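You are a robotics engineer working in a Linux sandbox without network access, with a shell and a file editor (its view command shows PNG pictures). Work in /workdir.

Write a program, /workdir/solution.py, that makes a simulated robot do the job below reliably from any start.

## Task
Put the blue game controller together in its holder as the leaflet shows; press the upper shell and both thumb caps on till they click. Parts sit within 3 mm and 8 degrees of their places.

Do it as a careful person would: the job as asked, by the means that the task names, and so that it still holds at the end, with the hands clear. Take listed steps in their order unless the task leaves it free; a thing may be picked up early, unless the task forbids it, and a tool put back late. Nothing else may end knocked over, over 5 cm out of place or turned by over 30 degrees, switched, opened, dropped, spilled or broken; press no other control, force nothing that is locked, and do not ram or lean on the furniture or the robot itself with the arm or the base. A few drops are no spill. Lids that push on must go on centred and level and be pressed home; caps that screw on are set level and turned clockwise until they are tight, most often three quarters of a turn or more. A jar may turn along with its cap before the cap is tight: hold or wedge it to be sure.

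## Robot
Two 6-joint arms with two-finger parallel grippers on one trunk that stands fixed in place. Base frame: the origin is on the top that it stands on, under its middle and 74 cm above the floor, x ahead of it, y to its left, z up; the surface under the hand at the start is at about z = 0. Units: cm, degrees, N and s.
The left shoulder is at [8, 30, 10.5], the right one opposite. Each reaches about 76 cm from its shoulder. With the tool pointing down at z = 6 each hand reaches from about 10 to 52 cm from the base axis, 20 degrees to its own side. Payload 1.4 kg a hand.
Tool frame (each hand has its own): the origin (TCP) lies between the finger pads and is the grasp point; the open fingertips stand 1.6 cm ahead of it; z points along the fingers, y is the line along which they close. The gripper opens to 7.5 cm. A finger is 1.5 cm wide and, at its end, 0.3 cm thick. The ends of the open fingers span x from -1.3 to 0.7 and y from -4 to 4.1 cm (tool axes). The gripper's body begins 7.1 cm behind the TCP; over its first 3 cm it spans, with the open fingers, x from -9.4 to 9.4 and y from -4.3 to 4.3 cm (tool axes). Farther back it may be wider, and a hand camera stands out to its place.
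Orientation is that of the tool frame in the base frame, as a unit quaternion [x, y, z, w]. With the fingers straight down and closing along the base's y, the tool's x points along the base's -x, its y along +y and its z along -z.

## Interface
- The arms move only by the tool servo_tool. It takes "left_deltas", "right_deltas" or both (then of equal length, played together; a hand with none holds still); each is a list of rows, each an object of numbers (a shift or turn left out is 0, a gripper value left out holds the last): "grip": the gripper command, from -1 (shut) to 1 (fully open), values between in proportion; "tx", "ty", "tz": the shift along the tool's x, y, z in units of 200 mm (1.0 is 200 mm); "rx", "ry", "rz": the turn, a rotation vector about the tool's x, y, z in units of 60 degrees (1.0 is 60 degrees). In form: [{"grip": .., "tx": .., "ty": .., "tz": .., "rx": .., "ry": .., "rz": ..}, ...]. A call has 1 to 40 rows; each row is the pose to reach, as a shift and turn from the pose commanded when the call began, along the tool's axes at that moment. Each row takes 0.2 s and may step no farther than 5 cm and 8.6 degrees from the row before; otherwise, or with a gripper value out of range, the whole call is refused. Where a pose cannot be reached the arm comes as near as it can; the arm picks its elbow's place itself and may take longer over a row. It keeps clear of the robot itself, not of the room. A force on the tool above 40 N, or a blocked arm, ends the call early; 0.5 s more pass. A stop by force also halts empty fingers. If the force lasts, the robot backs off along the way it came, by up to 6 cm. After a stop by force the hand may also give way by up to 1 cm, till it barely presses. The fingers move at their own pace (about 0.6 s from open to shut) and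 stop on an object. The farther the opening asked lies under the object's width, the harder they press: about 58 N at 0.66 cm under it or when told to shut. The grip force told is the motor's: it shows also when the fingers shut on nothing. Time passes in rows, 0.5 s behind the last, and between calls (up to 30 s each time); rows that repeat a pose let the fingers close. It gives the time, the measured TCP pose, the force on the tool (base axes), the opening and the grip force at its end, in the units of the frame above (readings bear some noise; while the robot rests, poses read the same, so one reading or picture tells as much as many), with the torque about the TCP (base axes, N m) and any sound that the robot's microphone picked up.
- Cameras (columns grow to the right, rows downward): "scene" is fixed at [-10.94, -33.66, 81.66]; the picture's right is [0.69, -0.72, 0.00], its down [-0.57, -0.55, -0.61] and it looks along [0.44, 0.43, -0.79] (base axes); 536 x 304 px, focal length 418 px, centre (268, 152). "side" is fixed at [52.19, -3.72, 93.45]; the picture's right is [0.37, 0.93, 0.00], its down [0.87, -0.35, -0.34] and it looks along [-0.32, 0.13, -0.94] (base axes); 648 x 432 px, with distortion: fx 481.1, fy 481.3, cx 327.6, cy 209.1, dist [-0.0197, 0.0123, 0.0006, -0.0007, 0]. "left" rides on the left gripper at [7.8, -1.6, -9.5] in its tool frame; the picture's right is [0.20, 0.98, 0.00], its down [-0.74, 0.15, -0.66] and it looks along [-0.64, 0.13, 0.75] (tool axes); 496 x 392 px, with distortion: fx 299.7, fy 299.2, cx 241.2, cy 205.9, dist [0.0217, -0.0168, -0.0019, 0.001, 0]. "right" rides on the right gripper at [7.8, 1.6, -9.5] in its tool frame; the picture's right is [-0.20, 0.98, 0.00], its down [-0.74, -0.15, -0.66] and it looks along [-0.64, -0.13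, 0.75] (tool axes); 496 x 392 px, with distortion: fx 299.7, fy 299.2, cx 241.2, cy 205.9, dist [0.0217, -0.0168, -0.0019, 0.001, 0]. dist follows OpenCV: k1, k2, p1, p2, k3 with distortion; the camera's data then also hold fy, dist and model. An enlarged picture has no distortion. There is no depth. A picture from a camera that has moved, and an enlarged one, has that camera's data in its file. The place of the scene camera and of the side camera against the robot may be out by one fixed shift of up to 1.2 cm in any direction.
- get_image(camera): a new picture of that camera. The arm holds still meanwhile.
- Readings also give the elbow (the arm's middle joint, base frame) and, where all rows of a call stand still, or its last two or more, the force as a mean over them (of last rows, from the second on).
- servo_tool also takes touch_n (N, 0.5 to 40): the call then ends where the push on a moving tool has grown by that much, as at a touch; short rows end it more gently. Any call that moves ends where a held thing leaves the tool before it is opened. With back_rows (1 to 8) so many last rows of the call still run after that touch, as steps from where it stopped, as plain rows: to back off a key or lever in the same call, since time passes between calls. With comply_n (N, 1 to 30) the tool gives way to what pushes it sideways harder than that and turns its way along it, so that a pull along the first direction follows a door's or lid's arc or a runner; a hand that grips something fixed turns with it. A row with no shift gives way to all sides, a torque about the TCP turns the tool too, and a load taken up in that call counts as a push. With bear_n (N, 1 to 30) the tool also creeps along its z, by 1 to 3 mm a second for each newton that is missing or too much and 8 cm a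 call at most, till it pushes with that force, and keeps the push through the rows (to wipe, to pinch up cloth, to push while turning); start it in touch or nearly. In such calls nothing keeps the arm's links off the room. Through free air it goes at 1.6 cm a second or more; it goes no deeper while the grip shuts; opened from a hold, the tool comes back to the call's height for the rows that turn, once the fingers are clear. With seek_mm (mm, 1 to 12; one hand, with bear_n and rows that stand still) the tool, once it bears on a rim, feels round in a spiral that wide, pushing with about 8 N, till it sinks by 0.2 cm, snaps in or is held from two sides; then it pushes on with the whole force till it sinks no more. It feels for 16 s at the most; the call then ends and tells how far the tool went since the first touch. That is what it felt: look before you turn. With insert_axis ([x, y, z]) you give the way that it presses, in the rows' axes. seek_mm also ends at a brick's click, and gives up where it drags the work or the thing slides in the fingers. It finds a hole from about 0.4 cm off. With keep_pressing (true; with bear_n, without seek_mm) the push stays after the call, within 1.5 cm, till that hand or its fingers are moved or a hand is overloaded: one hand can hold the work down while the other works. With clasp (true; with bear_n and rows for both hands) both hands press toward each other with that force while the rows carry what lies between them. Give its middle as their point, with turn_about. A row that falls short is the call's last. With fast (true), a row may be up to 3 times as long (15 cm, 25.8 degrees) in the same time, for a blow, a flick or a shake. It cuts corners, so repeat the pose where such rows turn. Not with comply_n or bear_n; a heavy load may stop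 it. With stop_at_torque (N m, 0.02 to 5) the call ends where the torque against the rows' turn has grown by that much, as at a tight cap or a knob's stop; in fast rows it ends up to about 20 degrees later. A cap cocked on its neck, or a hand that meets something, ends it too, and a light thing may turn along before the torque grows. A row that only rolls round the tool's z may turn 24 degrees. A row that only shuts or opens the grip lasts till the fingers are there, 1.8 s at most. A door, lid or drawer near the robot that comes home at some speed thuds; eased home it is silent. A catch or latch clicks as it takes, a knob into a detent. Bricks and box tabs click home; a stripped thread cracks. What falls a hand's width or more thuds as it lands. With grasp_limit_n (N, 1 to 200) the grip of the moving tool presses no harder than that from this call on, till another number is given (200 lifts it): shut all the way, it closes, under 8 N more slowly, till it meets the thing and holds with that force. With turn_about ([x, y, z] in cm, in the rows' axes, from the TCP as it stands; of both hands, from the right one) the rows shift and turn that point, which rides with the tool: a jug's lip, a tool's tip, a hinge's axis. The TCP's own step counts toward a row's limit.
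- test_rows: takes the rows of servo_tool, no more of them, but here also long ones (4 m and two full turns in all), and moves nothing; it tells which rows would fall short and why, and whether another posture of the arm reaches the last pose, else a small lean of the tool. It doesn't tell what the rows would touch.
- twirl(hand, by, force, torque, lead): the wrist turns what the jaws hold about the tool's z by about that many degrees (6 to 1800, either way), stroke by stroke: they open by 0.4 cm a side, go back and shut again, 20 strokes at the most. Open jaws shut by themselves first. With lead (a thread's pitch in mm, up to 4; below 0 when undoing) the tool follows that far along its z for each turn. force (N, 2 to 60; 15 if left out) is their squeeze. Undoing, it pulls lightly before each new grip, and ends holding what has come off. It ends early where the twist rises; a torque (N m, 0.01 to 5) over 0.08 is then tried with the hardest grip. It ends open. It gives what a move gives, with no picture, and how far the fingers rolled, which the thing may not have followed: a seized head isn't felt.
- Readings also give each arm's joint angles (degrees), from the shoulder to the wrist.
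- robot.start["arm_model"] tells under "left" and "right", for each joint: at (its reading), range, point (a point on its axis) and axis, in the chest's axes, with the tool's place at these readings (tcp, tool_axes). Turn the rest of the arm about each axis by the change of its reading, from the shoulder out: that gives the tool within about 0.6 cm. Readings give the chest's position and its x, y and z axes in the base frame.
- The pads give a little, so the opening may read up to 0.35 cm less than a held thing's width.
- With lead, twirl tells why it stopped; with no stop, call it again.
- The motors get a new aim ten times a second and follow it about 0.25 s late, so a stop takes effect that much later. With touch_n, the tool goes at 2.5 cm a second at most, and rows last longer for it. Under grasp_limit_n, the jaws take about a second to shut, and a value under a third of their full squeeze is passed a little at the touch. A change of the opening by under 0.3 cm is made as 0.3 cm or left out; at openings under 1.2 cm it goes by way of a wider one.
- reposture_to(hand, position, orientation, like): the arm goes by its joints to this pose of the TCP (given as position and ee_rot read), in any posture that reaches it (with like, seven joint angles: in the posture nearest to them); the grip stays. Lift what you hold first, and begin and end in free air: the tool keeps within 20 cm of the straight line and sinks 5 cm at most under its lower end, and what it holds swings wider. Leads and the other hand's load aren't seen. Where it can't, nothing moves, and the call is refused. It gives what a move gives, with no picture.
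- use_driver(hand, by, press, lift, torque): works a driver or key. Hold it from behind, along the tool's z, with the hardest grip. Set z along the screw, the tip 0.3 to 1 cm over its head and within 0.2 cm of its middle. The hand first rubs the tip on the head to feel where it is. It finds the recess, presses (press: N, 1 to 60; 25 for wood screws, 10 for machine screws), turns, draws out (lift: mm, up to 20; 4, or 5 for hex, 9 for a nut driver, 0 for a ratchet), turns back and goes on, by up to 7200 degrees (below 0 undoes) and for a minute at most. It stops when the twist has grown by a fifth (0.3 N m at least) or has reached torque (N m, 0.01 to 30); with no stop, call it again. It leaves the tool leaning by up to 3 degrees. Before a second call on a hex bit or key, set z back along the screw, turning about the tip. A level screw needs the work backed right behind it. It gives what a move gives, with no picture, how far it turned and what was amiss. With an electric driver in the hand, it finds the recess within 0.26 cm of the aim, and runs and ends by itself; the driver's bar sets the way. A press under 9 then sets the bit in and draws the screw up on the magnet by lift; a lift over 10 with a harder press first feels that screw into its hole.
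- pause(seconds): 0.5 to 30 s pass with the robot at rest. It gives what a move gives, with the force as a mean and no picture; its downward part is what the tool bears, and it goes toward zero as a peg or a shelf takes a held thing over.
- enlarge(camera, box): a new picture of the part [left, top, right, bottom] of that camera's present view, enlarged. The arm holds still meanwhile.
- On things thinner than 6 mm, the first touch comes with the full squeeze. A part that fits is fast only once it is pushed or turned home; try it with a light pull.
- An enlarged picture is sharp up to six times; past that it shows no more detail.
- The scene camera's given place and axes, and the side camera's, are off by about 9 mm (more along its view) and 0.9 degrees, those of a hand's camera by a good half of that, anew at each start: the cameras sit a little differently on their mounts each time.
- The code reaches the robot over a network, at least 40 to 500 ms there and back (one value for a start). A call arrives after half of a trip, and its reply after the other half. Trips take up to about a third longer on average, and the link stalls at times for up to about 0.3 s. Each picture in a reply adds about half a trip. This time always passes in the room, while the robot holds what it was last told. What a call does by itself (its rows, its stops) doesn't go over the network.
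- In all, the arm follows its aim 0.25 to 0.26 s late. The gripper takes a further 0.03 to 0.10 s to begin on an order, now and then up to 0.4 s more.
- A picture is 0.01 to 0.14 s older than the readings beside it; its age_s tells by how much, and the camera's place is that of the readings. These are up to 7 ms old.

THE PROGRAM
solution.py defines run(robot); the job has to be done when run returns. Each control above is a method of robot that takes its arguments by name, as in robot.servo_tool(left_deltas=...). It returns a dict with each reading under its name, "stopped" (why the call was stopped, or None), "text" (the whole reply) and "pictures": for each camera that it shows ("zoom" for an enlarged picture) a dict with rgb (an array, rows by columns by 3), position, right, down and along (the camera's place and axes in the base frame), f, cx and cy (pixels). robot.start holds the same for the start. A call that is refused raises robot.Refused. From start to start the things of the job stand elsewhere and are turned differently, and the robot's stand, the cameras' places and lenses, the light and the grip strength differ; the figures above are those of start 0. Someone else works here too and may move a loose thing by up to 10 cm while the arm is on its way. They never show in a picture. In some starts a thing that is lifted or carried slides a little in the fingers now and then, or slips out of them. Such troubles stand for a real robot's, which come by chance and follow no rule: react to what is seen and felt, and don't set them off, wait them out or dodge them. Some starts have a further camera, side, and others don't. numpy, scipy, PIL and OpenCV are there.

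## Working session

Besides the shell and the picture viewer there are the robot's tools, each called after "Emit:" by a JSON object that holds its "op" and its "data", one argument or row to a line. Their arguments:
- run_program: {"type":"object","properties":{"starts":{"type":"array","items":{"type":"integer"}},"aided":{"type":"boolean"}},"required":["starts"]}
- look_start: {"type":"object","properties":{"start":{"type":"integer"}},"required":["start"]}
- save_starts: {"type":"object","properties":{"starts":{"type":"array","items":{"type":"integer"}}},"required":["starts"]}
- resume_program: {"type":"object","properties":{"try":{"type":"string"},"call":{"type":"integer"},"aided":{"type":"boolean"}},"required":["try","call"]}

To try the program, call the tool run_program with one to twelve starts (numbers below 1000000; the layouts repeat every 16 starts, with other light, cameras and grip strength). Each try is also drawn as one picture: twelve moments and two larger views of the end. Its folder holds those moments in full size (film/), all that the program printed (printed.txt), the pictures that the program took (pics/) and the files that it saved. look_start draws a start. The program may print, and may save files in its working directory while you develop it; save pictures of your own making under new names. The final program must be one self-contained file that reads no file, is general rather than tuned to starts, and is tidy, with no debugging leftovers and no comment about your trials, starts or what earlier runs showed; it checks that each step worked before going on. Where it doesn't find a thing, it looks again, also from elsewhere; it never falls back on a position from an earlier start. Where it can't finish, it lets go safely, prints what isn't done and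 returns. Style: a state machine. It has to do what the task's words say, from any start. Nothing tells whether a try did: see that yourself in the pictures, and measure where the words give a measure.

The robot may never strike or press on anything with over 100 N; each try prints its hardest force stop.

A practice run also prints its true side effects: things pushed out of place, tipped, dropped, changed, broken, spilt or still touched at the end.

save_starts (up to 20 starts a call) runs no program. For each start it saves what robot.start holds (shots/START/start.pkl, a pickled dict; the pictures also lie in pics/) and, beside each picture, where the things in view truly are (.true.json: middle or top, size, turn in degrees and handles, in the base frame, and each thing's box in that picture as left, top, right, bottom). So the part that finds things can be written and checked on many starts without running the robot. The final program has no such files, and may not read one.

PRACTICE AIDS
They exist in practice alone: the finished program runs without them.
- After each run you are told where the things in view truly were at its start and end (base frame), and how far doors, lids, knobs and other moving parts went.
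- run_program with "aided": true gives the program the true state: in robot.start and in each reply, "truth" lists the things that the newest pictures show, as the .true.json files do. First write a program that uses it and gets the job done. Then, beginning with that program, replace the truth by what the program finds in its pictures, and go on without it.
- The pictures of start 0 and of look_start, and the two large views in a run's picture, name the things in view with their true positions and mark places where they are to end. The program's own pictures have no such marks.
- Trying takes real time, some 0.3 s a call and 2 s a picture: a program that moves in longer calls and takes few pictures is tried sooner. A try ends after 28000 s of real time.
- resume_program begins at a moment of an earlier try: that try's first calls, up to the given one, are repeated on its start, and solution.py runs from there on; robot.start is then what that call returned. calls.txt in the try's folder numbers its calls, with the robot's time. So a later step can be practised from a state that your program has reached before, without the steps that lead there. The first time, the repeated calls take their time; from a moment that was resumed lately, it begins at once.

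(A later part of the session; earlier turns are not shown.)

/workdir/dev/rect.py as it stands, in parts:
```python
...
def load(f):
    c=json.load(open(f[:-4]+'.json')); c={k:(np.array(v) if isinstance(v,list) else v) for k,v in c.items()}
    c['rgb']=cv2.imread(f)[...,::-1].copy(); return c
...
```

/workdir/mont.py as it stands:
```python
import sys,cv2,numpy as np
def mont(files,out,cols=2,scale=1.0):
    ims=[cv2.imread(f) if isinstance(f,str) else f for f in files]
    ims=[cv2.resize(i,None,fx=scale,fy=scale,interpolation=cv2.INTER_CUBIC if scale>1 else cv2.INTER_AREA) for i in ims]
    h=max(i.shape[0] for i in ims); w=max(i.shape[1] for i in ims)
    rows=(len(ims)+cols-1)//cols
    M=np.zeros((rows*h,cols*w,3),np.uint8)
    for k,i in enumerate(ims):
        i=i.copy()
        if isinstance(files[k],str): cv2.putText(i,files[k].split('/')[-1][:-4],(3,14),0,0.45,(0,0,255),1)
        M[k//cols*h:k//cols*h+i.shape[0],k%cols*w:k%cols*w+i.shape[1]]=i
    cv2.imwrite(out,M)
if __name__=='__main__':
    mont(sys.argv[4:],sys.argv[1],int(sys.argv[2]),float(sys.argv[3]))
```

```bash
cd /workdir && cat src/d_fit.py
```

```text
# ---------------------------------------------------------------- fitting meshes to pictures

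# Log colour to (brightness, red-green, yellow-blue); brightness counts less, for shadows.
OPPONENT = np.array([[0.25, 0.25, 0.25], [0.9, -0.9, 0.0], [0.5, 0.5, -1.0]], np.float32)


def opponent(rgb):
    return np.log(np.asarray(rgb, np.float32) + 12) @ OPPONENT.T


class View:
    """A picture without distortion, and the pose of its camera."""

    def __init__(self, picture, camera_pose=None):
        self.rgb = np.asarray(picture["rgb"], np.float32)
        self.height, self.width = self.rgb.shape[:2]
        self.f = float(picture["f"])
        self.centre = np.array([picture["cx"], picture["cy"]], float) - 0.5
        if picture.get("dist") is not None:
            K = np.array([[self.f, 0, self.centre[0]], [0, self.f, self.centre[1]], [0, 0, 1]])
            lens = K.copy()
            lens[1, 1] = picture.get("fy", self.f)
            maps = cv2.initUndistortRectifyMap(lens, np.asarray(picture["dist"], float), None, K,
                                               (self.width, self.height), cv2.CV_32FC1)
            self.rgb = cv2.remap(self.rgb, *maps, cv2.INTER_LINEAR, borderMode=cv2.BORDER_REPLICATE)
        if camera_pose is None:
            axes = np.c_[picture["right"], picture["down"], picture["along"]]
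            camera_pose = pose(picture["position"], Rotation.from_matrix(axes).as_matrix())
        self.pose = camera_pose

    def project(self, points):
        """Pixels and depths of points."""
        local = apply(inv(self.pose), points)
        depth = local[..., 2]
        return self.centre + self.f * local[..., :2] / np.maximum(depth, 0.5)[..., None], depth

    def on_plane(self, pixels, height=0.0):
        rays = np.c_[(np.atleast_2d(pixels) - self.centre) / self.f, np.ones(len(np.atleast_2d(pixels)))]
        rays = rays @ self.pose[:3, :3].T
        reach = (height - self.pose[2, 3]) / np.minimum(rays[:, 2], -1e-3)
        return self.pose[:3, 3] + rays * reach[:, None]

    def holds(self, pixels, margin=0.0):
        return ((pixels > margin) & (pixels < np.array([self.width, self.height]) - 1 - margin)).all(-1)

    def box(self, point, size):
        """The part of the picture that shows `size` cm around a point, enlarged six times at most."""
        pixel, depth = self.project(point)
        whole = np.array([self.width, self.height], float)
        half = whole / 2 * np.clip(self.f * size / max(depth, 1.0) / whole.min(), 1 / 6, 1)
        middle = np.clip(pixel, half, whole - half)
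        return np.clip(np.r_[middle - half, middle + half], 0, np.tile(whole, 2)).tolist()

    def sample(self, pixels):
        pixels = np.asarray(pixels, np.float32)
        return cv2.remap(self.rgb, pixels[..., 0], pixels[..., 1], cv2.INTER_LINEAR,
                         borderMode=cv2.BORDER_REPLICATE)


class Render:
    """Tells which face of some placed meshes a view shows at a pixel."""

    def __init__(self, view, placed):
        corners = np.vstack([apply(T, mesh.points)[mesh.faces] for mesh, T in placed])
        colours = np.vstack([mesh.colours for mesh, _ in placed])
        owners = np.concatenate([np.full(len(mesh.faces), k) for k, (mesh, _) in enumerate(placed)])
        normals = np.cross(corners[:, 1] - corners[:, 0], corners[:, 2] - corners[:, 0])
        normals /= np.linalg.norm(normals, axis=1)[:, None] + 1e-12
        pixels, depth = view.project(corners)
        corner = np.concatenate([pixels, np.ones(pixels.shape[:2] + (1,))], -1)
        keep = ((depth > 0.5).all(1) & (np.linalg.det(corner) < -0.02) & (pixels.max(1) > 0).all(1)
                & (pixels.min(1) < (view.width, view.height)).all(1))
        self.low, self.high = pixels[keep].min(1), pixels[keep].max(1)
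        self.weights = np.linalg.inv(corner[keep])
        self.planes = np.vstack([np.einsum("fij,fj->fi", self.weights, 1 / depth[keep]), np.zeros(3)])
        shade = 0.62 + 0.38 * np.maximum(normals[keep, 2:], 0)
        self.colours = np.vstack([colours[keep] * shade, TABLE])
        self.owners = np.r_[owners[keep], -1]

    def faces_at(self, pixels):
        """Index of the nearest face at each pixel; -1 is the table."""
        x, y = pixels[:, :1].astype(np.float32), pixels[:, 1:].astype(np.float32)
        point, face = np.nonzero((x >= self.low[:, 0]) & (x <= self.high[:, 0])
                                 & (y >= self.low[:, 1]) & (y <= self.high[:, 1]))
        where = np.c_[pixels[point], np.ones(len(point))]
        inside = (np.einsum("ni,nij->nj", where, self.weights[face]) > -1e-6).all(1)
        order = np.argsort((where[inside] * self.planes[face[inside]]).sum(1))
        found = np.full(len(pixels), -1)
        found[point[inside][order]] = face[inside][order]
        return found

    def nearness(self, faces, pixels):
        return (np.c_[pixels, np.ones(len(pixels))] * self.planes[faces]).sum(1)


class Edges:
    """Points on the edges that a placed mesh should show in a view, with their colour steps."""

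    def __init__(self, view, mesh, T, others=(), spacing=4.0):
        self.view = view
        ends, depth = view.project(apply(T, mesh.points)[mesh.lines])
        along = ends[:, 1] - ends[:, 0]
        length = np.linalg.norm(along, axis=1) * (depth > 0.5).all(1)
        spacing = max(spacing, np.minimum(length, 500).sum() / 5000)
        total = np.cumsum(np.minimum(length, 2000))
        marks = np.arange(spacing / 2, total[-1], spacing)
        line = np.searchsorted(total, marks)
        share = 1 - (total[line] - marks) / np.minimum(length[line], 2000)
        start, end = mesh.points[mesh.lines[line].T]
        points = start + share[:, None] * (end - start)
        pixels, depth = view.project(apply(T, points))
        normals = np.c_[along[line, 1], -along[line, 0]] / length[line, None]

        render = Render(view, [(mesh, T), *others])
        front, back = render.faces_at(pixels + 1.5 * normals), render.faces_at(pixels - 1.5 * normals)
        nearest = np.maximum(render.nearness(front, pixels), render.nearness(back, pixels))
        steps = opponent(render.colours[front]) - opponent(render.colours[back])
        size = np.linalg.norm(steps, axis=1)
        keep = view.holds(pixels, 3) & (np.abs(nearest * depth - 1) * depth < 0.02) & (size > 0.1)
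        self.line, self.share = line[keep], share[keep]
        self.points, self.pixels, self.normals = points[keep], pixels[keep], normals[keep]
        self.size, self.steps = size[keep], steps[keep] / size[keep, None]

    def __len__(self):
        return len(self.points)

    def strength(self, gradient, axes=1):
        """0..1: how well colour gradients, indexed by point first, agree with the steps."""
        extra = (slice(None),) + (None,) * axes
        along = np.maximum((gradient * self.steps[extra]).sum(-1), 0)
        along *= along ** 2 / ((gradient ** 2).sum(-1) + 1e-6)
        return along ** 2 / (along ** 2 + (0.012 + 0.05 * self.size[extra]) ** 2)

    def search(self, reach):
        """Find the likeliest edges across each point: their offsets in pixels and strengths."""
        offsets = np.arange(-int(reach) - 4, int(reach) + 4.5, 0.5)
        across = self.pixels[:, None] + offsets[:, None] * self.normals[:, None]
        tangent = self.normals[:, None, ::-1] * (1, -1)
        colour = sum(self.view.sample(across + k * tangent) for k in (-1.5, 0, 1.5)) / 3
        slope = 2 * ndimage.gaussian_filter1d(colour, 1.6, axis=1, order=1)
        strength = self.strength((slope / (colour + 12)) @ OPPONENT.T)
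        steepness = np.linalg.norm(slope, axis=2)
        before, here, after = steepness[:, :-2], steepness[:, 1:-1], steepness[:, 2:]
        peaks = strength[:, 1:-1] * ((here > before) & (here >= after))
        exact = offsets[1:-1] + 0.25 * (after - before) / np.maximum(2 * here - before - after, 1e-6)
        best = np.argsort(-peaks, axis=1)[:, :4]
        self.offsets = np.take_along_axis(exact, best, 1)
        self.strengths = np.take_along_axis(peaks, best, 1)

    def match(self, T, spread):
        """Distance of each point, placed by T, to its likeliest edge, and the belief in it."""
        pixels, _ = self.view.project(apply(T, self.points))
        gaps = self.offsets - ((pixels - self.pixels) * self.normals).sum(1)[:, None]
        belief = self.strengths * np.exp(-0.5 * (gaps / spread) ** 2)
        best = belief.argmax(1)[:, None]
        return np.take_along_axis(gaps, best, 1)[:, 0], np.take_along_axis(belief, best, 1)[:, 0]

    def jacobian(self, T):
        """Pixels that each point moves across its edge for each unit of a step of T."""
        world = apply(T, self.points)
        pixels, depth = self.view.project(world)
        local = np.c_[self.view.f * self.normals, -((pixels - self.view.centre) * self.normals).sum(1)]
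        shift = (local / depth[:, None]) @ self.view.pose[:3, :3].T
        return np.c_[shift, np.radians(np.cross(world - T[:3, 3], shift))]


class Fit:
    """The pose at which a mesh best explains the edges in some views.

    `slack` holds the standard deviations of the guess along and about its own axes.  `score`
    is the share of the expected edges that were found, `doubt` the deviations that remain.
    """

    def __init__(self, views, mesh, guess, slack, others=(), reach=8.0, start=None):
        axes = np.kron(np.eye(2), guess[:3, :3])
        prior = axes @ np.diag(1 / np.asarray(slack, float) ** 2) @ axes.T
        self.pose = guess if start is None else start
        self.score, self.count, self.doubt = 0.0, 0, np.asarray(slack, float)
        for spreads in ((reach, reach, reach / 1.5, reach / 2), (reach / 2, reach / 3, 2, 1.5), (1.5, 1, 1)):
            edges = [e for e in (Edges(v, mesh, self.pose, others) for v in views) if len(e) > 5]
            if not edges:
                self.score = 0.0
                return
            for e in edges:
                e.search(1.5 * spreads[0])
            for spread in spreads:
                gap, belief = np.hstack([e.match(self.pose, spread) for e in edges])
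                J = np.vstack([e.jacobian(self.pose) for e in edges])
                weighted = J.T * belief / max(1.0, spread / 2) ** 2
                information = weighted @ J + prior
                pull = weighted @ gap + prior @ step_between(self.pose, guess)
                self.pose = nudged(self.pose, np.linalg.solve(information, pull))
        belief = np.concatenate([e.match(self.pose, 1.2)[1] for e in edges])
        self.score, self.count = float(belief.mean()), len(belief)
        self.doubt = np.sqrt(np.diag(np.linalg.inv(information)))


def sweep(view, mesh, guesses, radius, others=(), keep=1):
    """Slide the edges of each guessed pose over the picture, by up to `radius` cm.

    Gives the best (score, pose) pairs; the poses keep their heights.
    """
    depth = view.project(guesses[0][:3, 3])[1]
    cell = max(1.0, view.f / depth * np.ptp(mesh.points[:, :2], axis=0).max() / 70, view.f / depth * radius / 28)
    colours = opponent(cv2.GaussianBlur(view.rgb, (0, 0), 0.7 * cell))
    rows, columns = int(view.height / cell), int(view.width / cell)
    shrink = np.float32([[cell, 0, 0], [0, cell, 0]])
    colours = cv2.warpAffine(colours, shrink, (columns, rows), flags=cv2.INTER_LINEAR | cv2.WARP_INVERSE_MAP)
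    span = int(radius * view.f / depth / cell) + 1
    slopes = [np.pad(g, ((span + 1,) * 2, (span + 1,) * 2, (0, 0))) for g in np.gradient(colours, axis=(1, 0))]
    windows = [np.lib.stride_tricks.sliding_window_view(g, (2 * span + 1,) * 2, (0, 1)) for g in slopes]
    results = []
    for guess in guesses:
        edges = Edges(view, mesh, guess, others, spacing=max(2.5, 2 * cell))
        if len(edges) < 8:
            continue
        x, y = np.round(edges.pixels / cell).astype(int).T + 1
        normals = edges.normals.astype(np.float32)[:, :, None, None, None]
        gradient = np.moveaxis(windows[0][y, x] * normals[:, 0] + windows[1][y, x] * normals[:, 1], 1, -1)
        scores = edges.strength(0.6 * gradient, axes=2).mean(0)
        row, column = np.unravel_index(scores.argmax(), scores.shape)
        middle = apply(guess, edges.points.mean(0))
        shifted = view.project(middle)[0] + cell * np.array([column - span, row - span])
        shift = view.on_plane(shifted, middle[2])[0] - middle
        results.append((float(scores.max()), pose(shift) @ guess))
    return sorted(results, key=lambda r: -r[0])[:keep]
```

```bash
cd /workdir && cat src/e_arm.py src/f_room.py
```

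```text
# ---------------------------------------------------------------- arms and hands

DOWN = pose(rotation=np.diag([-1.0, 1.0, -1.0]))
FINGER_TIP, FULL_OPENING = 1.6, 7.5
RAIL = np.array(list(itertools.product(np.linspace(-9.4, 0.7, 6), (-4.3, -2, 0, 2, 4.3), (-7.1, -10))))
WRIST_MOTOR = np.array(list(itertools.product((0, 3, 5.9), (-3, 0, 3), (-3, 3))))
FINGER_EDGE = np.array([(x, min(0.2 + 0.27 * depth, 2.4) if depth < 6 else 2.4, FINGER_TIP - depth)
                        for depth in (0, 0.6, 1.3, 2.1, 3.1, 4.3, 6.4, 8.7)
                        for x in np.linspace(0.7, -0.44 - depth, 4)])


def raised(T, by):
    return pose((0, 0, by)) @ T


def backed(tool, rise):
    """A tool pose drawn back along the fingers until it has risen by so much."""
    return tool @ pose((0, 0, rise / tool[2, 2]))


class Arm:
    """Kinematics of one arm, and balls that enclose it."""

    def __init__(self, start, side):
        model = start["arm_model"][side]
        chest = pose(start["chest position"], np.array(start["chest axes"]).T)
        self.moving = [k for k, (low, high) in enumerate(model["range"]) if high > low]
        self.at, self.range, points, axes = (np.array(model[key], float)[self.moving]
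                                             for key in ("at", "range", "point", "axis"))
        self.points = apply(chest, points)
        self.axes = axes @ chest[:3, :3].T / np.linalg.norm(axes, axis=1)[:, None]
        self.tool = chest @ pose(model["tcp"], Rotation.from_matrix(np.array(model["tool_axes"]).T).as_matrix())
        self.base = self.points[0, :2]
        camera = View(start["pictures"][side]).pose
        self.camera = inv(reading_of(start, side)) @ camera

    def chain(self, joints):
        """The tool's pose, and a point on each joint's axis with that axis."""
        R, shift, points, axes = np.eye(3), np.zeros(3), [], []
        for angle, point, axis in zip(joints - self.at, self.points, self.axes):
            points.append(R @ point + shift)
            axes.append(R @ axis)
            R = R @ turn(axis * angle)
            shift = points[-1] - R @ point
        return pose(shift, R) @ self.tool, np.array(points), np.array(axes)

    def bearing(self, T):
        """Direction in which the wrist stands out from the base when the tool is at T."""
        wrist = apply(T, apply(inv(self.tool), self.points[-1]))[:2] - self.base
        return np.degrees(np.arctan2(wrist[1], wrist[0]))

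    def distance(self, T):
        return norm(T[:2, 3] - self.base)

    def solve(self, T, margin=3.0):
        """Joint angles that put the tool at T, or None."""
        if not 8 < self.distance(T) < 68:
            return None
        joints = self.at.copy()
        swing = wrap(self.bearing(T) - self.bearing(self.tool))
        joints[0] += swing * self.axes[0, 2]
        joints[-1] = wrap(joints[-1] + (yaw_of(T @ inv(self.tool)) - swing) * self.axes[-1, 2])
        if abs(joints[-1]) > self.range[-1, 1] + 30:
            return None
        weights = np.array([1, 1, 1, 0.35, 0.35, 0.35])
        for _ in range(14):
            joints = np.clip(joints, self.range[:, 0] + margin, self.range[:, 1] - margin)
            tool, points, axes = self.chain(joints)
            miss = weights * np.r_[T[:3, 3] - tool[:3, 3],
                                   np.degrees(cv2.Rodrigues(T[:3, :3] @ tool[:3, :3].T)[0].ravel())]
            if norm(miss) < 0.05:
                return joints
            J = weights[:, None] * np.vstack([np.radians(np.cross(axes, tool[:3, 3] - points)).T, axes.T])
            step = np.linalg.solve(J.T @ J + 2e-4 * np.eye(6), J.T @ miss)
            joints = joints + step * min(1.0, 30 / np.abs(step).max())
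        return None

    def balls(self, joints, opening, tool=None):
        """Rows of x, y, z and radius that outline the arm and its hand."""
        model, points, axes = self.chain(joints)
        share = np.linspace(0, 1, 6)[:, None]
        links = np.vstack([points[1] + share[2:] * (points[2] - points[1]), points[2] + share * (points[3] - points[2])])
        wrist = pose(points[4], np.c_[axes[4], np.cross(axes[5], axes[4]), axes[5]])
        fingers = FINGER_EDGE + (0, opening / 2, 0)
        hand = np.vstack([self.camera[:3, 3] - 1.1 * self.camera[:3, 2], RAIL, fingers, fingers * (1, -1, 1)])
        centres = np.vstack([links, apply(model if tool is None else tool, hand), apply(wrist, WRIST_MOTOR)])
        return np.c_[centres, np.r_[np.full(len(links), 4.6), 2.0, np.zeros(len(centres) - len(links) - 1)]]


def reading_of(reply, side):
    return pose(reply[side + "_position"], Rotation.from_quat(reply[side + "_ee_rot"]).as_matrix())


class Hand:
    """One hand with its camera.

    The readings are some millimetres and degrees off.  `error` holds what the pictures of level
    things have told about that so far: the height and the three turns, in axes that swing with
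    the arm.  `pose` is the reading with this error put right.
    """

    def __init__(self, robot, side):
        self.robot, self.side = robot, side
        self.arm = Arm(robot.start, side)
        self.mount, self.calibrated = self.arm.camera, False
        self.lens = View(robot.start["pictures"][side])
        self.error, self.doubt = np.zeros(4), np.array([0.5, 3.0, 3.0])
        self.joints = np.array(robot.start[side + "_joint angles"], float)[self.arm.moving]
        self.note(robot.start)

    def note(self, reply):
        joints = np.array(reply[self.side + "_joint angles"], float)[self.arm.moving]
        grown = np.hypot(self.doubt, norm(joints - self.joints) * np.array([0.006, 0.02, 0.02]))
        self.doubt = np.maximum(self.doubt, np.minimum(grown, (0.4, 1.2, 1.2)))
        self.reply, self.joints = reply, joints
        self.read = reading_of(reply, self.side)
        self.opening = float(reply[self.side + "_width"])
        self.force = np.array(reply[self.side + "_ft_force"], float)

    def correction(self, T):
        return np.r_[0, 0, self.error[0], turn((0, 0, self.arm.bearing(T))) @ self.error[1:]]

    @property
    def pose(self):
        return nudged(self.read, self.correction(self.read))

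    def level_by(self, fit, yaw=None):
        """Learn from a fitted thing that stands level on the table, at this yaw if that is known.
        Gives the thing's pose."""
        before = self.pose
        level = flat(*fit.pose[:2, 3], 0, yaw_of(fit.pose) if yaw is None else yaw)
        step = step_between(before, level @ inv(fit.pose) @ before)
        self.error += np.r_[step[2], turn((0, 0, -self.arm.bearing(before))) @ step[3:]]
        self.doubt = np.minimum(self.doubt, np.maximum(3 * fit.doubt[2:5], (0.08, 0.3, 0.3)))
        return self.pose @ inv(before) @ fit.pose

    # ------------------------------------------------ moving

    def play(self, poses, opening=None, **options):
        """Run through poses, one a row.  They count from the present pose, so that what the
        soft joints have lagged behind is made up for."""
        while poses:
            poses, rows = self.line(poses[0], pace=4.5) + poses[1:], []
            for T in poses[:40]:
                move = inv(self.read) @ nudged(T, -self.correction(T))
                values = np.r_[move[:3, 3] / 20, turn_vector(move) / 60]
                rows.append(dict(zip(("tx", "ty", "tz", "rx", "ry", "rz"), values.tolist())))
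                if opening is not None:
                    rows[-1]["grip"] = float(np.clip(2 * opening / FULL_OPENING - 1, -1, 1))
            self.note(self.robot.servo_tool(**{self.side + "_deltas": rows}, **options))
            poses = [] if self.reply["stopped"] else poses[40:]
        return self.reply["stopped"]

    def line(self, goal, pace=3.0, start=None):
        start = self.pose if start is None else start
        step = step_between(start, goal)
        count = int(max(norm(step[:3]) / pace, norm(step[3:]) / 8.0)) + 1
        return [nudged(start, step * k / count) for k in range(1, count + 1)]

    def go(self, goal, opening=None, pace=3.0, **options):
        return self.play(self.line(goal, pace), opening, **options)

    def settle(self, goal, within=0.06, pace=3.0):
        """Go to a pose, and make up for the joints' friction in further small moves."""
        stopped = self.go(goal, pace=pace)
        for _ in range(3):
            miss = step_between(self.pose, goal)
            if stopped or norm(miss[:3]) + norm(miss[3:]) / 12 < within or self.force[2] > 7:
                break
            stopped = self.go(goal)
        return stopped

    def set_fingers(self, opening, **options):
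        self.play([self.pose], opening, **options)

    # ------------------------------------------------ looking

    def look(self, at=None, size=None):
        """A view from the hand: all of it, or enlarged to `size` cm around a point."""
        self.lens.pose = self.pose @ self.mount
        if at is None:
            return View(self.robot.get_image(camera=self.side)["pictures"][self.side], self.lens.pose)
        box = self.lens.box(at, size)
        return View(self.robot.enlarge(camera=self.side, box=box)["pictures"]["zoom"], self.lens.pose)

    def fingers(self):
        return finger_mesh(self.opening), self.pose

    def calibrate(self):
        """Find out from the fingers in the picture how the camera sits on its mount."""
        mesh, tool = self.fingers()
        views = [self.look(), self.look(apply(tool, (-1, 0, -1)), self.opening + 3)]
        guesses = [pose(views[0].pose[:3, 2] * depth) @ tool for depth in np.arange(-1.2, 1.3, 0.3)]
        fits = [Fit(views[:1], mesh, T, (0.5, 0.5, 0.5, 0.4, 0.4, 0.4), reach=6)
                for _, T in sweep(views[0], mesh, guesses, 1.3, keep=3)]
        rough = max(fits, key=lambda fit: fit.score).pose
        fit = Fit(views, mesh, pose(rough[:3, 3], tool[:3, :3]), (0.5, 0.5, 0.5, 0.1, 0.1, 0.1), reach=5, start=rough)
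        if fit.score > 0.4:
            self.mount, self.calibrated = inv(fit.pose) @ views[0].pose, True
        return self.calibrated


# ---------------------------------------------------------------- what is in the way

class Solid:
    """A convex obstacle: the points p with normals @ p <= offsets in the frame T."""

    def __init__(self, T, normals, offsets):
        self.normals = np.array(normals, float) @ T[:3, :3].T
        self.offsets = np.array(offsets, float) + self.normals @ T[:3, 3]

    def gap(self, balls):
        return float(((balls[:, :3] @ self.normals.T - self.offsets).max(1) - balls[:, 3]).min())


def block(T, low, high, top):
    return Solid(T, [(1, 0, 0), (0, 1, 0), (-1, 0, 0), (0, -1, 0), (0, 0, 1)], [*high, -low[0], -low[1], top])


def bounds(mesh, T):
    return block(T, mesh.points[:, :2].min(0), mesh.points[:, :2].max(0), mesh.points[:, 2].max())


def furniture(holder):
    """The fixed things of the station, which is laid out round the holder: the two leaflet
    stands, the side wall and, on the robot's own stand, the camera pole."""
    slope = np.array([0, -np.sin(np.radians(69)), np.cos(np.radians(69))])
    stands = [Solid(holder, [(1, 0, 0), (-1, 0, 0), slope, (0, 0, 1)], [x + 21, 21 - x, slope[1] * 17.15, 26.5])
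              for x in (0, 62)]
    return stands + [Solid(holder, [(1, 0, 0)], [-33.5]), block(np.eye(4), (-4.5, -4.5), (4.5, 4.5), 100)]


class Room:
    """Judges poses and finds routes for one hand."""

    def __init__(self, hand, other_hand, fixed, loose):
        self.hand, self.arm, self.fixed, self.loose = hand, hand.arm, fixed, loose
        self.other = other_hand.arm.balls(other_hand.joints, FULL_OPENING)[::2]

    def gaps(self, joints, tool, opening):
        """The least gaps in cm to the fixed and to the loose things."""
        balls = self.arm.balls(joints, opening, tool)
        apart = cdist(balls[:, :3], self.other[:, :3]) - balls[:, 3:] - self.other[:, 3]
        above = (balls[:, 2] - balls[:, 3])[balls[:, 3] > 0]
        fixed = min([apart.min() - 2, above.min() + 1] + [s.gap(balls) for s in self.fixed])
        return fixed, min([9.0] + [s.gap(balls) for s in self.loose])

    def cost(self, tool, opening, rise):
        """How awkward it is to come down on a tool pose from `rise` above it; inf if it can't be done."""
        total = 0.0
        for T in (tool, backed(tool, rise)):
            joints = self.arm.solve(T)
            if joints is None:
                return np.inf
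            fixed, loose = self.gaps(joints, T, opening)
            if fixed < 0.3:
                return np.inf
            spare = np.minimum(joints - self.arm.range[:, 0], self.arm.range[:, 1] - joints).min()
            total += (max(3.0 - fixed, 0) ** 3 + 20 * max(0.8 - loose, 0) ** 2 + (max(12 - spare, 0) / 5) ** 2
                      + (joints[-1] / 120) ** 2 + (max(20 - joints[2], 0) / 5) ** 2)
        return total

    def leg(self, first, second):
        """Poses and joint angles on the way between two (pose, joints) stops, at an even climb."""
        (A, a), (B, b) = first, second
        count = 1
        while True:
            shares = np.arange(count + 1) / count
            joints = [a + share * (b - a) for share in shares]
            poses = [self.arm.chain(q)[0] for q in joints]
            ends = step_between(poses[0], A), step_between(poses[-1], B)
            poses = [nudged(T, ends[0] + share * (ends[1] - ends[0])) for T, share in zip(poses, shares)]
            for T, share in zip(poses, shares):
                T[2, 3] = A[2, 3] + share * (B[2, 3] - A[2, 3])
            steps = [step_between(S, T) for S, T in zip(poses, poses[1:])]
            excess = max(max(norm(s[:3]) / 3.5, norm(s[3:]) / 7.5) for s in steps)
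            if excess <= 1:
                return list(zip(poses, joints))[1:]
            count = int(count * excess) + 1

    def route(self, goal, opening):
        """Poses that lead to the goal clear of the fixed things, or None."""
        ends = [(self.hand.pose, self.hand.joints), (goal, self.arm.solve(goal, margin=0.0))]
        if ends[1][1] is None:
            return None
        needed = min([1.5] + [self.gaps(joints, T, opening)[0] - 0.3 for T, joints in ends])
        height = max(T[2, 3] for T, _ in ends)
        bearings = [self.arm.bearing(T) for T, _ in ends]
        rolls = [joints[-1] for _, joints in ends]
        detours = [()]
        for radius in (34, 28, 40):
            first, last = ((radius, bearing, roll) for bearing, roll in zip(bearings, rolls))
            detours += [(first,), (last,), (first, last)]
            for bearing in (np.mean(bearings), -20, -40):
                detours += [((radius, bearing, 0),), (first, (radius, bearing, rolls[0]), (radius, bearing, rolls[1]), last)]
        for detour in detours:
            stops = [ends[0], *(self.waypoint(*via, height) for via in detour), ends[1]]
            if any(joints is None for _, joints in stops):
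                continue
            way = [step for pair in zip(stops, stops[1:]) for step in self.leg(*pair)]
            if all(self.gaps(joints, T, opening)[0] >= needed for T, joints in way):
                return [T for T, _ in way]
        return None

    def waypoint(self, radius, bearing, roll, height):
        """A stop with the tool straight down under a wrist at this radius and bearing."""
        wrist = apply(inv(self.arm.tool), self.arm.points[-1])
        T = (flat(*self.arm.base, height, bearing) @ flat(radius, yaw=roll * self.arm.axes[-1, 2])
             @ DOWN @ pose((-wrist[0], -wrist[1], 0)))
        return T, self.arm.solve(T, margin=0.0)
```

```bash
cd /workdir && cat src/g_parts.py src/i_plan.py; cat dev/exp1.py; cat dev/layouts.py
```

```text
# ---------------------------------------------------------------- the parts and how they are held

class Hold:
    """A way to hold a part: the tool's yaw against it, the width between the pads, the height
    of the fingertips above its underside and the middle of the pinch."""

    def __init__(self, yaw, width, tip, middle=(0.0, 0.0)):
        self.yaw, self.width, self.tip, self.middle = yaw, width, tip, middle

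    def tool(self, lean=0.0, cant=0.0):
        """The tool's pose in the part's frame.  A lean points the fingers away from the hand
        camera, a cant tips them sideways."""
        tool = DOWN @ pose(rotation=turn((0, -lean, 0)))
        corners = apply(tool, [(0.7, 0, FINGER_TIP), (-0.44, 0, FINGER_TIP)])
        pinch = corners[:, 0].mean() + 0.1 - 0.011 * lean
        return (flat(*self.middle, self.tip, self.yaw) @ pose(rotation=turn((cant, 0, 0)))
                @ pose((-pinch, 0, -corners[:, 2].min())) @ tool)


class Part:
    """A part of the controller.

    It looks the same after a turn by `period`.  `seat` is its place in the holder's frame, `entry`
    the height above that at which it may first touch, `guides` names what it is lined up with.
    `holds` serve to seat it, `spare_holds` only to move it about the table.
    """

    def __init__(self, name, mesh, period, seat, entry, guides, holds, spare_holds=(), presses=()):
        self.name, self.mesh, self.period = name, mesh, period
        self.seat, self.entry, self.guides = seat, entry, guides
        self.holds, self.spare_holds, self.presses = holds, list(spare_holds), presses
        self.round = period < 90
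        self.size = np.ptp(mesh.points, axis=0)
        self.middle = (mesh.points.min(0) + mesh.points.max(0)) / 2
        self.pose = None

    def turned(self, T):
        """All the poses at which the part looks as it does at T."""
        return [T @ flat(yaw=yaw) for yaw in np.arange(0, 360, self.period)]


def controller_parts():
    """The parts in the order of the leaflet."""
    def all_round(width, tip):
        return [Hold(yaw, width, tip) for yaw in (90, 60, 120, 30, 150)]

    shell, board = ("lower shell",), flat(0, 1.83, POST_TOP)
    whole = ("board", "upper shell", "lower shell")
    red, yellow, cap = motor_mesh((150, 45, 35), 0.84), motor_mesh((160, 130, 20), 0.595), cap_mesh()
    return [
        Part("red motor", red, 15, flat(-5.92, -2.36, FLOOR), 0.62, shell, all_round(1.98, 1.2)),
        Part("yellow motor", yellow, 15, flat(5.92, -2.36, FLOOR), 0.62, shell, all_round(1.98, 1.2)),
        Part("battery", battery_mesh(), 180, flat(0, 1.8, FLOOR), 0.35, shell,
             [Hold(90, 4.8, 0.5), Hold(0, 3.02, 0.5), Hold(180, 3.02, 0.5)]),
        Part("board", board_mesh(), 360, board, 0.6, shell,
             [Hold(yaw, 2.4, 0.24, (0, -0.8)) for yaw in (90, 270)],
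             [Hold(yaw, 1.58, 0.4, (x, 0)) for yaw in range(0, 360, 90) for x in (5, -5)]
             + [Hold(yaw, 0.42, 1.4, (x, 0)) for yaw in range(15, 360, 30) for x in (5, -5)]),
        Part("key row", key_row_mesh(), 180, board @ flat(0, 1.448, 0.255), 0.33, ("board",),
             [Hold(90, 4.35, 0.75)], [Hold(0, 0.82, 0.7, (x, 0)) for x in (0, -1.15)]),
        Part("cross key", cross_key_mesh(), 90, board @ flat(0, -0.8, 0.255), 0.33, ("board",),
             [Hold(90, 2.2, 0.8)], [Hold(45, 2.12, 0.7)]),
        Part("upper shell", upper_shell_mesh(), 360, flat(0, 0, RIM), 1.0, ("lower shell", "plate"),
             [Hold(yaw, 5.59, 0.7, (0, 1.83)) for yaw in (0, 180)],
             [Hold(yaw + 9 * side, 3.85, 0.7, (5.9 * side, -2.2)) for yaw in (90, 270) for side in (1, -1)],
             presses=[(-2.9, 1.5), (2.9, 1.5)]),
        Part("left thumb cap", cap, 15, board @ flat(-5, 0, 1.29), 0.8, whole, all_round(2.0, 0.75), presses=[(0, 0)]),
        Part("right thumb cap", cap, 15, board @ flat(5, 0, 1.29), 0.8, whole, all_round(2.0, 0.75), presses=[(0, 0)]),
    ]


# ---------------------------------------------------------------- planning a move

HOVER = 5.5


class Move:
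    """One pick and place.  `grasp` is the tool's pose in the part's frame, and `spot` the pose
    on the table at which the part is set down, or None if it goes to its seat."""

    def __init__(self, cost, hand, part, hold, grasp, source, opening):
        self.cost, self.hand, self.part, self.hold = cost, hand, part, hold
        self.grasp, self.source, self.opening = grasp, source, opening
        self.spot = None


class Planner:
    """Chooses how to bring a part to its seat: at once, or by way of a free spot on the table."""

    def __init__(self, bench, part):
        self.bench, self.part = bench, part
        self.rooms = {hand: bench.room(hand, part) for hand in (bench.left, bench.right)}
        free = bench.room(bench.left, part, loose=False)
        self.seating = {hold: free.cost(bench.holder @ part.seat @ hold.tool(), hold.width + 1, 2.0)
                        for hold in part.holds}

    def picks(self, hand, source, hold, lean=0.0, cant=0.0, extra=0.0):
        """The feasible moves that take the part from a pose with a given hold."""
        grasp, moves = hold.tool(lean, cant), []
        for T in self.part.turned(source):
            for slack, risk in ((1.6, 0.0), (0.9, 3.0)):
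                opening = min(max(hold.width, 0.8) + slack, FULL_OPENING)
                cost = self.rooms[hand].cost(T @ grasp, opening, HOVER)
                if cost < np.inf:
                    moves.append(Move(cost + risk + extra, hand, self.part, hold, grasp, T, opening))
                if cost < 3:
                    break
        return moves

    def direct(self, source):
        """The best move from a pose to the seat, or None."""
        holds = [hold for hold in self.part.holds if self.seating[hold] < np.inf]
        if self.part.round:
            holds = sorted(holds, key=self.seating.get)[:1]
        moves = [move for hold in holds for move in self.picks(self.bench.left, source, hold, extra=self.seating[hold])]
        return min(moves, key=lambda move: move.cost, default=None)

    def any_picks(self):
        """Moves that only lift the part, the least awkward first."""
        part, moves = self.part, []
        holds = part.holds[:1] if part.round else part.holds + part.spare_holds
        for lean, cant in ((0, 0), (15, 0), (27, 0), (36, 0), (15, 14), (15, -14), (32, 14), (32, -14)):
            awkward = (lean / 18) ** 2 + abs(cant) / 3
            if len(moves) > 1 and moves[1].cost < awkward:
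                continue
            for hand, hold in itertools.product(self.rooms, holds):
                if not cant or hold.width < 2.3 and part.size[0] < 6:
                    offside = norm(hold.middle) / 4 * (hold not in part.holds) + (hold.width < 0.6)
                    moves += self.picks(hand, part.pose, hold, lean, cant, awkward + offside)
            moves.sort(key=lambda move: move.cost)
        return moves

    def relay(self, moves):
        """Give one of the moves a free spot, if possible one from which the part goes straight to its seat."""
        part, best, least = self.part, None, np.inf
        spots = self.bench.free_spots(part)
        yaws = np.arange(0, 360, 30)
        for tried, (crowding, (x, y)) in enumerate(spots):
            if crowding > least or tried > 40 and best is not None:
                break
            for T in (flat(x, y, 0, yaw) for yaw in yaws):
                room = self.bench.room_round(part, T)
                if room < 0.8:
                    continue
                puts = [(move.cost + self.rooms[move.hand].cost(T @ move.grasp, move.opening, HOVER), k)
                        for k, move in enumerate(moves[:4])]
                cost, k = min(puts)
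                cost += crowding + max(2.5 - room, 0) ** 2
                if cost < least:
                    onward = self.direct(T)
                    cost += 30 + 2 * self.bench.left.arm.distance(T) if onward is None else onward.cost
                    if cost < least:
                        best, least, spot = moves[k], cost, T
        if best is not None:
            best.spot = spot
        return best

    def choose(self, to_seat):
        direct = self.direct(self.part.pose) if to_seat else None
        if direct is not None and direct.cost < 5:
            return direct
        moves = self.any_picks()
        if direct is not None and direct.cost < moves[0].cost + 5:
            return direct
        return (self.relay(moves) if moves else None) or direct


# experiment driver: truth stands in for the survey
import pickle, time
np.set_printoptions(precision=2,suppress=True,linewidth=200)
NAMES={'red motor':'red rumble motor','yellow motor':'yellow rumble motor','battery':'battery pack','board':'controller board','key row':'orange key row','cross key':'cross key','upper shell':'upper controller shell','left thumb cap':'thumb cap','right thumb cap':'thumb cap'}
N=[0]
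def shot(tag,views,placed):
    ims=[]
    for v in views:
        im=np.clip(255*(np.maximum(v.rgb,0)/255)**0.8,0,255).astype('u1')[...,::-1].copy()
        for k,(mesh,T) in enumerate(placed):
            e=Edges(v,mesh,T,placed[:k]+placed[k+1:],spacing=5)
            if len(e):
                e.search(3); g,b=e.match(T,1.2)
                for p,bb in zip(e.pixels,b): im[int(round(p[1])),int(round(p[0]))]=(0,255,0) if bb>0.4 else (0,0,255)
        ims.append(cv2.resize(im,(496,392)))
    N[0]+=1; cv2.imwrite('%03d_%s.jpg'%(N[0],tag.replace(' ','_')),np.hstack(ims))
class Exp:
    def __init__(s,robot):
        s.robot=robot; s.L=Hand(robot,'left'); s.R=Hand(robot,'right'); s.parts=controller_parts()
        tr=robot.start['truth']; s.tr=tr; s.log=[]
        X=[t for t in tr if t['name']=='lower controller shell'][0]['centre']
        s.holder=flat(X[0],X[1],0,-90); s.built=[]
        caps=[t for t in tr if t['name']=='thumb cap']
        for p in s.parts:
            t=caps.pop() if 'cap' in p.name else [t for t in tr if t['name']==NAMES[p.name]][0]
            p.pose=flat(*t['centre'][:2],0,t['yaw'])
        s.clutter=[block(flat(*t['centre'][:2],0,t['yaw']),-np.array(t['size'][:2])/2,np.array(t['size'][:2])/2,t['foot_top_z'][1]) for t in tr if t['name'] not in NAMES.values() and t['name']!='leaflet']
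    def room(s,hand,part=None,loose=True):
        L=s.clutter+[bounds(p.mesh,p.pose) for p in s.parts if p is not part and p.pose is not None]
        return Room(hand,s.R if hand is s.L else s.L,furniture(s.holder),L if loose else [])
    def travel(s,hand,goal,opening=None):
        way=s.room(hand).route(goal,opening or hand.opening)
        st=hand.play(way,opening); st=st or hand.go(goal,opening)
        if st: print('stopped',st)
    def assembly(s): return [(PLATE,s.holder),(LOWER_SHELL,s.holder)]+[(m,s.holder@T) for m,T in s.built]
    def see_holder(s,hand):
        v=hand.look(); m=joined([(PLATE,np.eye(4)),(LOWER_SHELL,np.eye(4))]+s.built); o=[hand.fingers()]
        T=sweep(v,m,[s.holder@flat(yaw=a) for a in (-4,0,4)],3,o)[0][1]
        F=Fit([v],m,T,(1,1,*hand.doubt,4),o,reach=12); F=Fit([v],m,T,(1,1,*hand.doubt,4),o,reach=4,start=F.pose)
        s.holder=hand.level_by(F); print('holder',round(F.score,2),s.holder[:3,3],round(yaw_of(s.holder),1),hand.error)
    def slack(s,hand,part,xy=1.0):
        big=part.size[0]>4 and part.size[1]>2
        return (xy,xy,hand.doubt[0],*(hand.doubt[1:] if big else (.1,.1)),0.01 if part.round else 5)
    def spot(s,hand,part,wide):
        o=[hand.fingers()]; mid=apply(part.pose,(0,0,part.size[2]/2))
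        v=hand.look(mid,part.size[0]+(5 if wide else 1.5)); T=part.pose
        if wide: T=sweep(v,part.mesh,[T@flat(yaw=a) for a in ((0,) if part.round else (-5,0,5))],2.5,o)[0][1]
        T=flat(*T[:2,3],0,yaw_of(T))
        F=Fit([v],part.mesh,T,s.slack(hand,part),o,reach=12); F=Fit([v],part.mesh,T,s.slack(hand,part),o,reach=4,start=F.pose)
        shot(part.name+'_spot',[v],[(part.mesh,F.pose)]+o)
        part.pose=hand.level_by(F); print(' spot',round(F.score,2),part.pose[:3,3],round(yaw_of(part.pose),1),hand.error)
    def pick(s,hand,part,hold,lean=0):
        G=hold.tool(lean)
        s.travel(hand,raised(part.pose@G,6.5-hold.tip),hold.opening); s.spot(hand,part,True)
        hand.go(raised(part.pose@G,part.size[2]+0.5-hold.tip)); s.spot(hand,part,False)
        hand.go(part.pose@G,pace=1.0); s.spot(hand,part,False)
        e=step_between(hand.pose,part.pose@G); print(' at grasp',e,hand.force)
        if norm(e[:3])>0.08: hand.go(part.pose@G); print(' again',step_between(hand.pose,part.pose@G))
        s.grip=inv(hand.pose)@part.pose
        hand.set_fingers(0,grasp_limit_n=30); print(' shut',hand.opening,hand.reply['left_grip_force'],hand.force)
        s.grip[1,3]=inv(G)[1,3]
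        s.held(hand,part,G,[hand.look(apply(hand.pose@s.grip,(0,0,part.size[2]/2)),part.size[0]+1)],[])
        hand.go(raised(hand.pose,5.5))
    def held(s,hand,part,G,views,others):
        T=hand.pose@s.grip; sl=(.3,.3,.3,2,2,0.01 if part.round else 3); o=[hand.fingers()]+others
        F=Fit(views,part.mesh,T,sl,o,reach=10); F=Fit(views,part.mesh,T,sl,o,reach=3,start=F.pose)
        s.grip=inv(hand.pose)@F.pose
        print(' held',round(F.score,2),step_between(np.eye(4),G@s.grip),'w',hand.opening)
        return F
    def relative(s,hand,part,G,tag):
        mid=apply(hand.pose@s.grip,(0,0,part.size[2]/3))
        views=[hand.look(),hand.look(mid,min(part.size[0]+2.5,12))]
        A=s.assembly(); mesh=joined([(PLATE,np.eye(4)),(LOWER_SHELL,np.eye(4))]+s.built)
        F0=s.held(hand,part,G,views[1:],A)
        o=[hand.fingers(),(part.mesh,F0.pose)]; sl=(1,1,*hand.doubt,3)
        F=Fit(views[:1],mesh,s.holder,sl,o,reach=12); F=Fit(views,mesh,s.holder,sl,o,reach=4,start=F.pose)
        shot(part.name+'_'+tag,views,[(mesh,F.pose)]+o)
        s.log.append(dict(part=part.name,tag=tag,views=[dict(rgb=v.rgb.astype('u1'),f=v.f,centre=v.centre,pose=v.pose) for v in views],holder=F.pose,held=F0.pose,tool=hand.pose,opening=hand.opening,built=[T for m,T in s.built]))
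        s.holder=hand.level_by(F); s.rel=inv(s.holder)@hand.pose@s.grip
        e=step_between(part.seat,s.rel); print(' ',tag,round(F.score,2),e,'F',hand.force); return e
    def goal(s,hand,part,h):
        seat=s.holder@part.seat
        return raised(seat,h)@inv(s.grip)
    def do(s,part):
        hand=s.L; room=s.room(hand,part); free=s.room(hand,part,False); best=(np.inf,)
        for hold in part.holds:
            G=hold.tool(); c0=free.cost(s.holder@part.seat@G,hold.opening,2)
            for T in part.turned(part.pose):
                c=c0+room.cost(T@G,hold.opening,6.5-hold.tip)
                if c<best[0]: best=(c,hold,T)
        print('==',part.name,best[0],round(time.time()-T0))
        if best[0]==np.inf: return False
        _,hold,part.pose=best; G=hold.tool()
        s.pick(hand,part,hold); part.pose=None
        s.travel(hand,raised(s.holder@part.seat@G,max(5.5-part.seat[2,3],part.entry+1.8)))
        s.relative(hand,part,G,'high')
        for k in range(3):
            hand.go(s.goal(hand,part,part.entry+0.3),pace=1.0)
            e=s.relative(hand,part,G,'low')
            if norm(e[:2])<0.04 and norm(e[3:])<0.7: break
        s.insert(hand,part,G)
        s.built.append((part.mesh,s.rel))
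        hand.set_fingers(hold.width+0.6); hand.go(raised(hand.pose,1.5),pace=1); hand.go(raised(hand.pose,4))
        v=hand.look(apply(s.holder@part.seat,(0,0,0.5)),max(part.size[0]+2,7)); shot(part.name+'_after',[v],[])
        print(' truth',[(t['centre'],t['yaw'],t['tilt']) for t in hand.reply.get('truth',[]) if t['name']==NAMES[part.name]])
        return True
    def insert(s,hand,part,G):
        g=s.goal(hand,part,-0.15); st=hand.go(g,pace=0.3); print(' down',st,hand.pose[2,3]-g[2,3],hand.reply['text'][-200:] if 'ound' in hand.reply['text'] else '')
        e=s.relative(hand,part,G,'down')
        if e[2]>0.15 or part.clicks:
            st=hand.play([hand.pose]*2,bear_n=25 if part.clicks else 8,seek_mm=3); print(' seek',st,hand.reply['text'][:300].replace('\n',' | '))
            e=s.relative(hand,part,G,'seek')
T0=time.time()
def run(robot):
    s=Exp(robot)
    try:
        print('cal',s.L.calibrate(),s.L.mount[:3,3])
        s.travel(s.L,pose(apply(s.holder,(0,1,10)))@DOWN); s.see_holder(s.L)
        for p in s.parts[:6]:
            if not s.do(p): break
    finally: pickle.dump(s.log,open('log.pkl','wb'))
import json,glob
HOLDER={0:(26.8,12),1:(36.8,22),2:(31.8,12),3:(36.8,22),4:(36.8,12),5:(36.8,12),6:(36.8,12),7:(36.8,12),8:(31.8,12),9:(36.8,17),10:(36.8,12),11:(36.8,42),12:(36.8,12),13:(36.8,22),14:(36.8,17),15:(36.8,12)}
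def things(st):
    out={}
    for f in glob.glob(f'/workdir/shots/{st}/pics/*.true.json'):
        for t in json.load(open(f))['things']: out[(t['name'],tuple(t['centre']))]=t
    return list(out.values())
PN=('red rumble motor','yellow rumble motor','battery pack','controller board','orange key row','cross key','upper controller shell','thumb cap')
```

View /workdir/start0/pics/000_side.png

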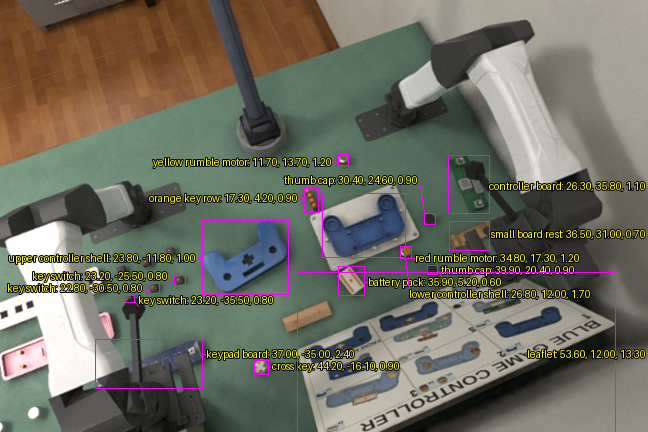

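```bash
cd /workdir && ls runs runs/008_start* | head -100; python3 -c "
import pickle
s=pickle.load(open('shots/0/start.pkl','rb'))
print(s.keys()); print(s['text'][:1500] if 'text' in s else '')
"; cat dev/lib.py | head -60
```

```text
runs:
002_start0
003_start0
004_start0
005_start15
006_start13
006_start14
006_start6
007_start15
007_start6
008_start0
009_start0
010_start0
011_start12

runs/008_start0:
001_red_motor_spot.jpg
002_red_motor_spot.jpg
003_red_motor_spot.jpg
004_red_motor_high.jpg
005_red_motor_low.jpg
006_red_motor_low.jpg
007_red_motor_down.jpg
008_red_motor_after.jpg
009_yellow_motor_spot.jpg
010_yellow_motor_spot.jpg
011_yellow_motor_spot.jpg
012_yellow_motor_high.jpg
013_yellow_motor_low.jpg
014_yellow_motor_low.jpg
015_yellow_motor_low.jpg
016_yellow_motor_down.jpg
017_yellow_motor_seek.jpg
018_yellow_motor_after.jpg
019_battery_spot.jpg
020_battery_spot.jpg
021_battery_spot.jpg
022_battery_high.jpg
023_battery_low.jpg
024_battery_low.jpg
025_battery_down.jpg
026_battery_after.jpg
027_board_spot.jpg
028_board_spot.jpg
029_board_spot.jpg
030_board_high.jpg
031_board_low.jpg
032_board_low.jpg
033_board_low.jpg
034_board_down.jpg
035_board_after.jpg
036_key_row_spot.jpg
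037_key_row_spot.jpg
038_key_row_spot.jpg
039_key_row_high.jpg
040_key_row_low.jpg
041_key_row_low.jpg
042_key_row_low.jpg
043_key_row_down.jpg
044_key_row_after.jpg
calls.txt
film
film.png
log.pkl
pics
printed.txt
solution.py
dict_keys(['stopped', 'text', 'clock', 'left_position', 'left_ee_rot', 'left_ft_force', 'left_ft_torque', 'left_width', 'left_grip_force', 'left_joint angles', 'left_elbow', 'right_position', 'right_ee_rot', 'right_ft_force', 'right_ft_torque', 'right_width', 'right_grip_force', 'right_joint angles', 'right_elbow', 'chest position', 'chest axes', 'pictures', 'arm_model'])
clock: 0.0
left_position: [39.43, 29.71, 11.38]
left_ee_rot: [0.001, 1.0, -0.002, -0.018]
left_ft_force: [0.4, -0.7, -0.2]
left_ft_torque: [0.01, -0.01, -0.04]
left_width: 7.5
left_grip_force: 0.1
left_joint angles: [0.4, 25.7, 0.0, 75.9, 80.4, 89.8, 0.3]
left_elbow: [19.49, 29.89, 34.29]
right_position: [39.79, -29.69, 12.04]
right_ee_rot: [0.0, 1.0, 0.002, -0.016]
right_ft_force: [-0.9, 0.5, 0.1]
right_ft_torque: [-0.01, 0.01, 0.0]
right_width: 7.5
right_grip_force: 0.1
right_joint angles: [0.4, 26.5, 0.0, 73.3, 82.1, 89.8, 0.3]
right_elbow: [19.81, -29.9, 34.1]
chest position: [0.01, -0.0, 10.49]
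chest axes: [[1.0, 0.0, 0.0], [0.0, 1.0, 0.0], [0.0, 0.0, 1.0]]
import pickle,sys,time,json,os
sys.path.insert(0,'/workdir')
from mont import mont
for f in ('src/a_head.py','src/b_mesh.py','src/d_fit.py','dev/models.py'): exec(open('/workdir/'+f).read())
np.set_printoptions(precision=2,suppress=True,linewidth=200)
def draw(view,mesh,T,others=(),scale=2,im=None,crop=False):
    if im is None: im=cv2.resize(np.clip(view.rgb,0,255).astype('u1')[...,::-1],None,fx=scale,fy=scale,interpolation=cv2.INTER_CUBIC)
    e=Edges(view,mesh,T,others,spacing=3)
    if len(e):
        e.search(3); g,b=e.match(T,1.2)
        for p,bb in zip(e.pixels,b):
            q=tuple(np.round((p+0.5)*scale-0.5).astype(int))
            cv2.circle(im,q,1 if scale>1.4 else 0,(0,255,0) if bb>0.4 else (0,0,255),-1)
    return im
def calib(build,par,free,obs,sched=(6,5,4,3,2,1.5,1.2,1,1),psig=0.15,slack=(2,2,2,5,5,5),verbose=True,sig={}):
    """obs: list of dict(views,pose,others[,slack,extra]) ; refines par (dict) and poses in place"""
    p0=dict(par)
    for spread in sched:
        m=build(par); D=[]
        for k in free:
            q=dict(par); q[k]+=1e-3; D.append((build(q).points-m.points)/1e-3)
        D=np.array(D).reshape(len(free),-1,3)
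        n=len(free); N=n+6*len(obs); H=np.zeros((N,N)); g=np.zeros(N); sc=[]
        for j,o in enumerate(obs):
            T=o['pose']; sl=np.r_[0:n,n+6*j:n+6*j+6]
            for v in o['views']:
                e=Edges(v,m,T,o.get('others',()),spacing=3)
                if len(e)<5: continue
                e.search(spread*1.5+1); gap,b=e.match(T,spread); J=e.jacobian(T)
                a,c=m.lines[e.line].T
                dP=D[:,a]*(1-e.share)[None,:,None]+D[:,c]*e.share[None,:,None]
                Jp=np.einsum('kni,ni->nk',dP@T[:3,:3].T,J[:,:3])
                JJ=np.c_[Jp,J]; W=JJ.T*b
                H[np.ix_(sl,sl)]+=W@JJ; g[sl]+=W@gap; sc.append(e.match(T,1.2)[1].mean())
            P=np.diag(1/np.array(o.get('slack',slack),float)**2); s6=sl[n:]
            H[np.ix_(s6,s6)]+=P
            if 'prior' in o: g[s6]+=P@step_between(T,o['prior'])
        for i,k in enumerate(free):
            s=sig.get(k,psig); H[i,i]+=1/s**2*4; g[i]+=(p0[k]-par[k])/s**2*4
        d=np.linalg.solve(H,g)
        for i,k in enumerate(free): par[k]+=d[i]
        for j,o in enumerate(obs): o['pose']=nudged(o['pose'],d[n+6*j:n+6*j+6])
        if verbose: print('spread',spread,'score %.3f'%np.mean(sc),end='; ')
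    sd=np.sqrt(np.diag(np.linalg.inv(H)))[:n]
    print(); print(', '.join(f'{k}={par[k]:.3f}'+('?' if s>0.02 else '') for k,s in zip(free,sd)))
def savepar(name):
    f='/workdir/dev/par.json'; d=json.load(open(f)) if os.path.exists(f) else {}
    d[name]=PAR[name]; json.dump(d,open(f,'w'))
if os.path.exists('/workdir/dev/par.json'):
    for k,v in json.load(open('/workdir/dev/par.json')).items(): PAR[k]={**PAR.get(k,{}),**v}
def topic(v): return dict(rgb=np.clip(v.rgb,0,255).astype('u1'),position=v.pose[:3,3],right=v.pose[:3,0],down=v.pose[:3,1],along=v.pose[:3,2],f=v.f,cx=v.centre[0],cy=v.centre[1])
def rectv(v,T,z,x0,x1,y0,y1,ppc,gain=1.3):
    sys.path.insert(0,'/workdir/dev'); from rect2 import rectp
    return rectp(topic(v),apply(T,[0,0,z]),T[:3,0],-T[:3,1],x0,x1,-y1,-y0,ppc,1,gain)
```

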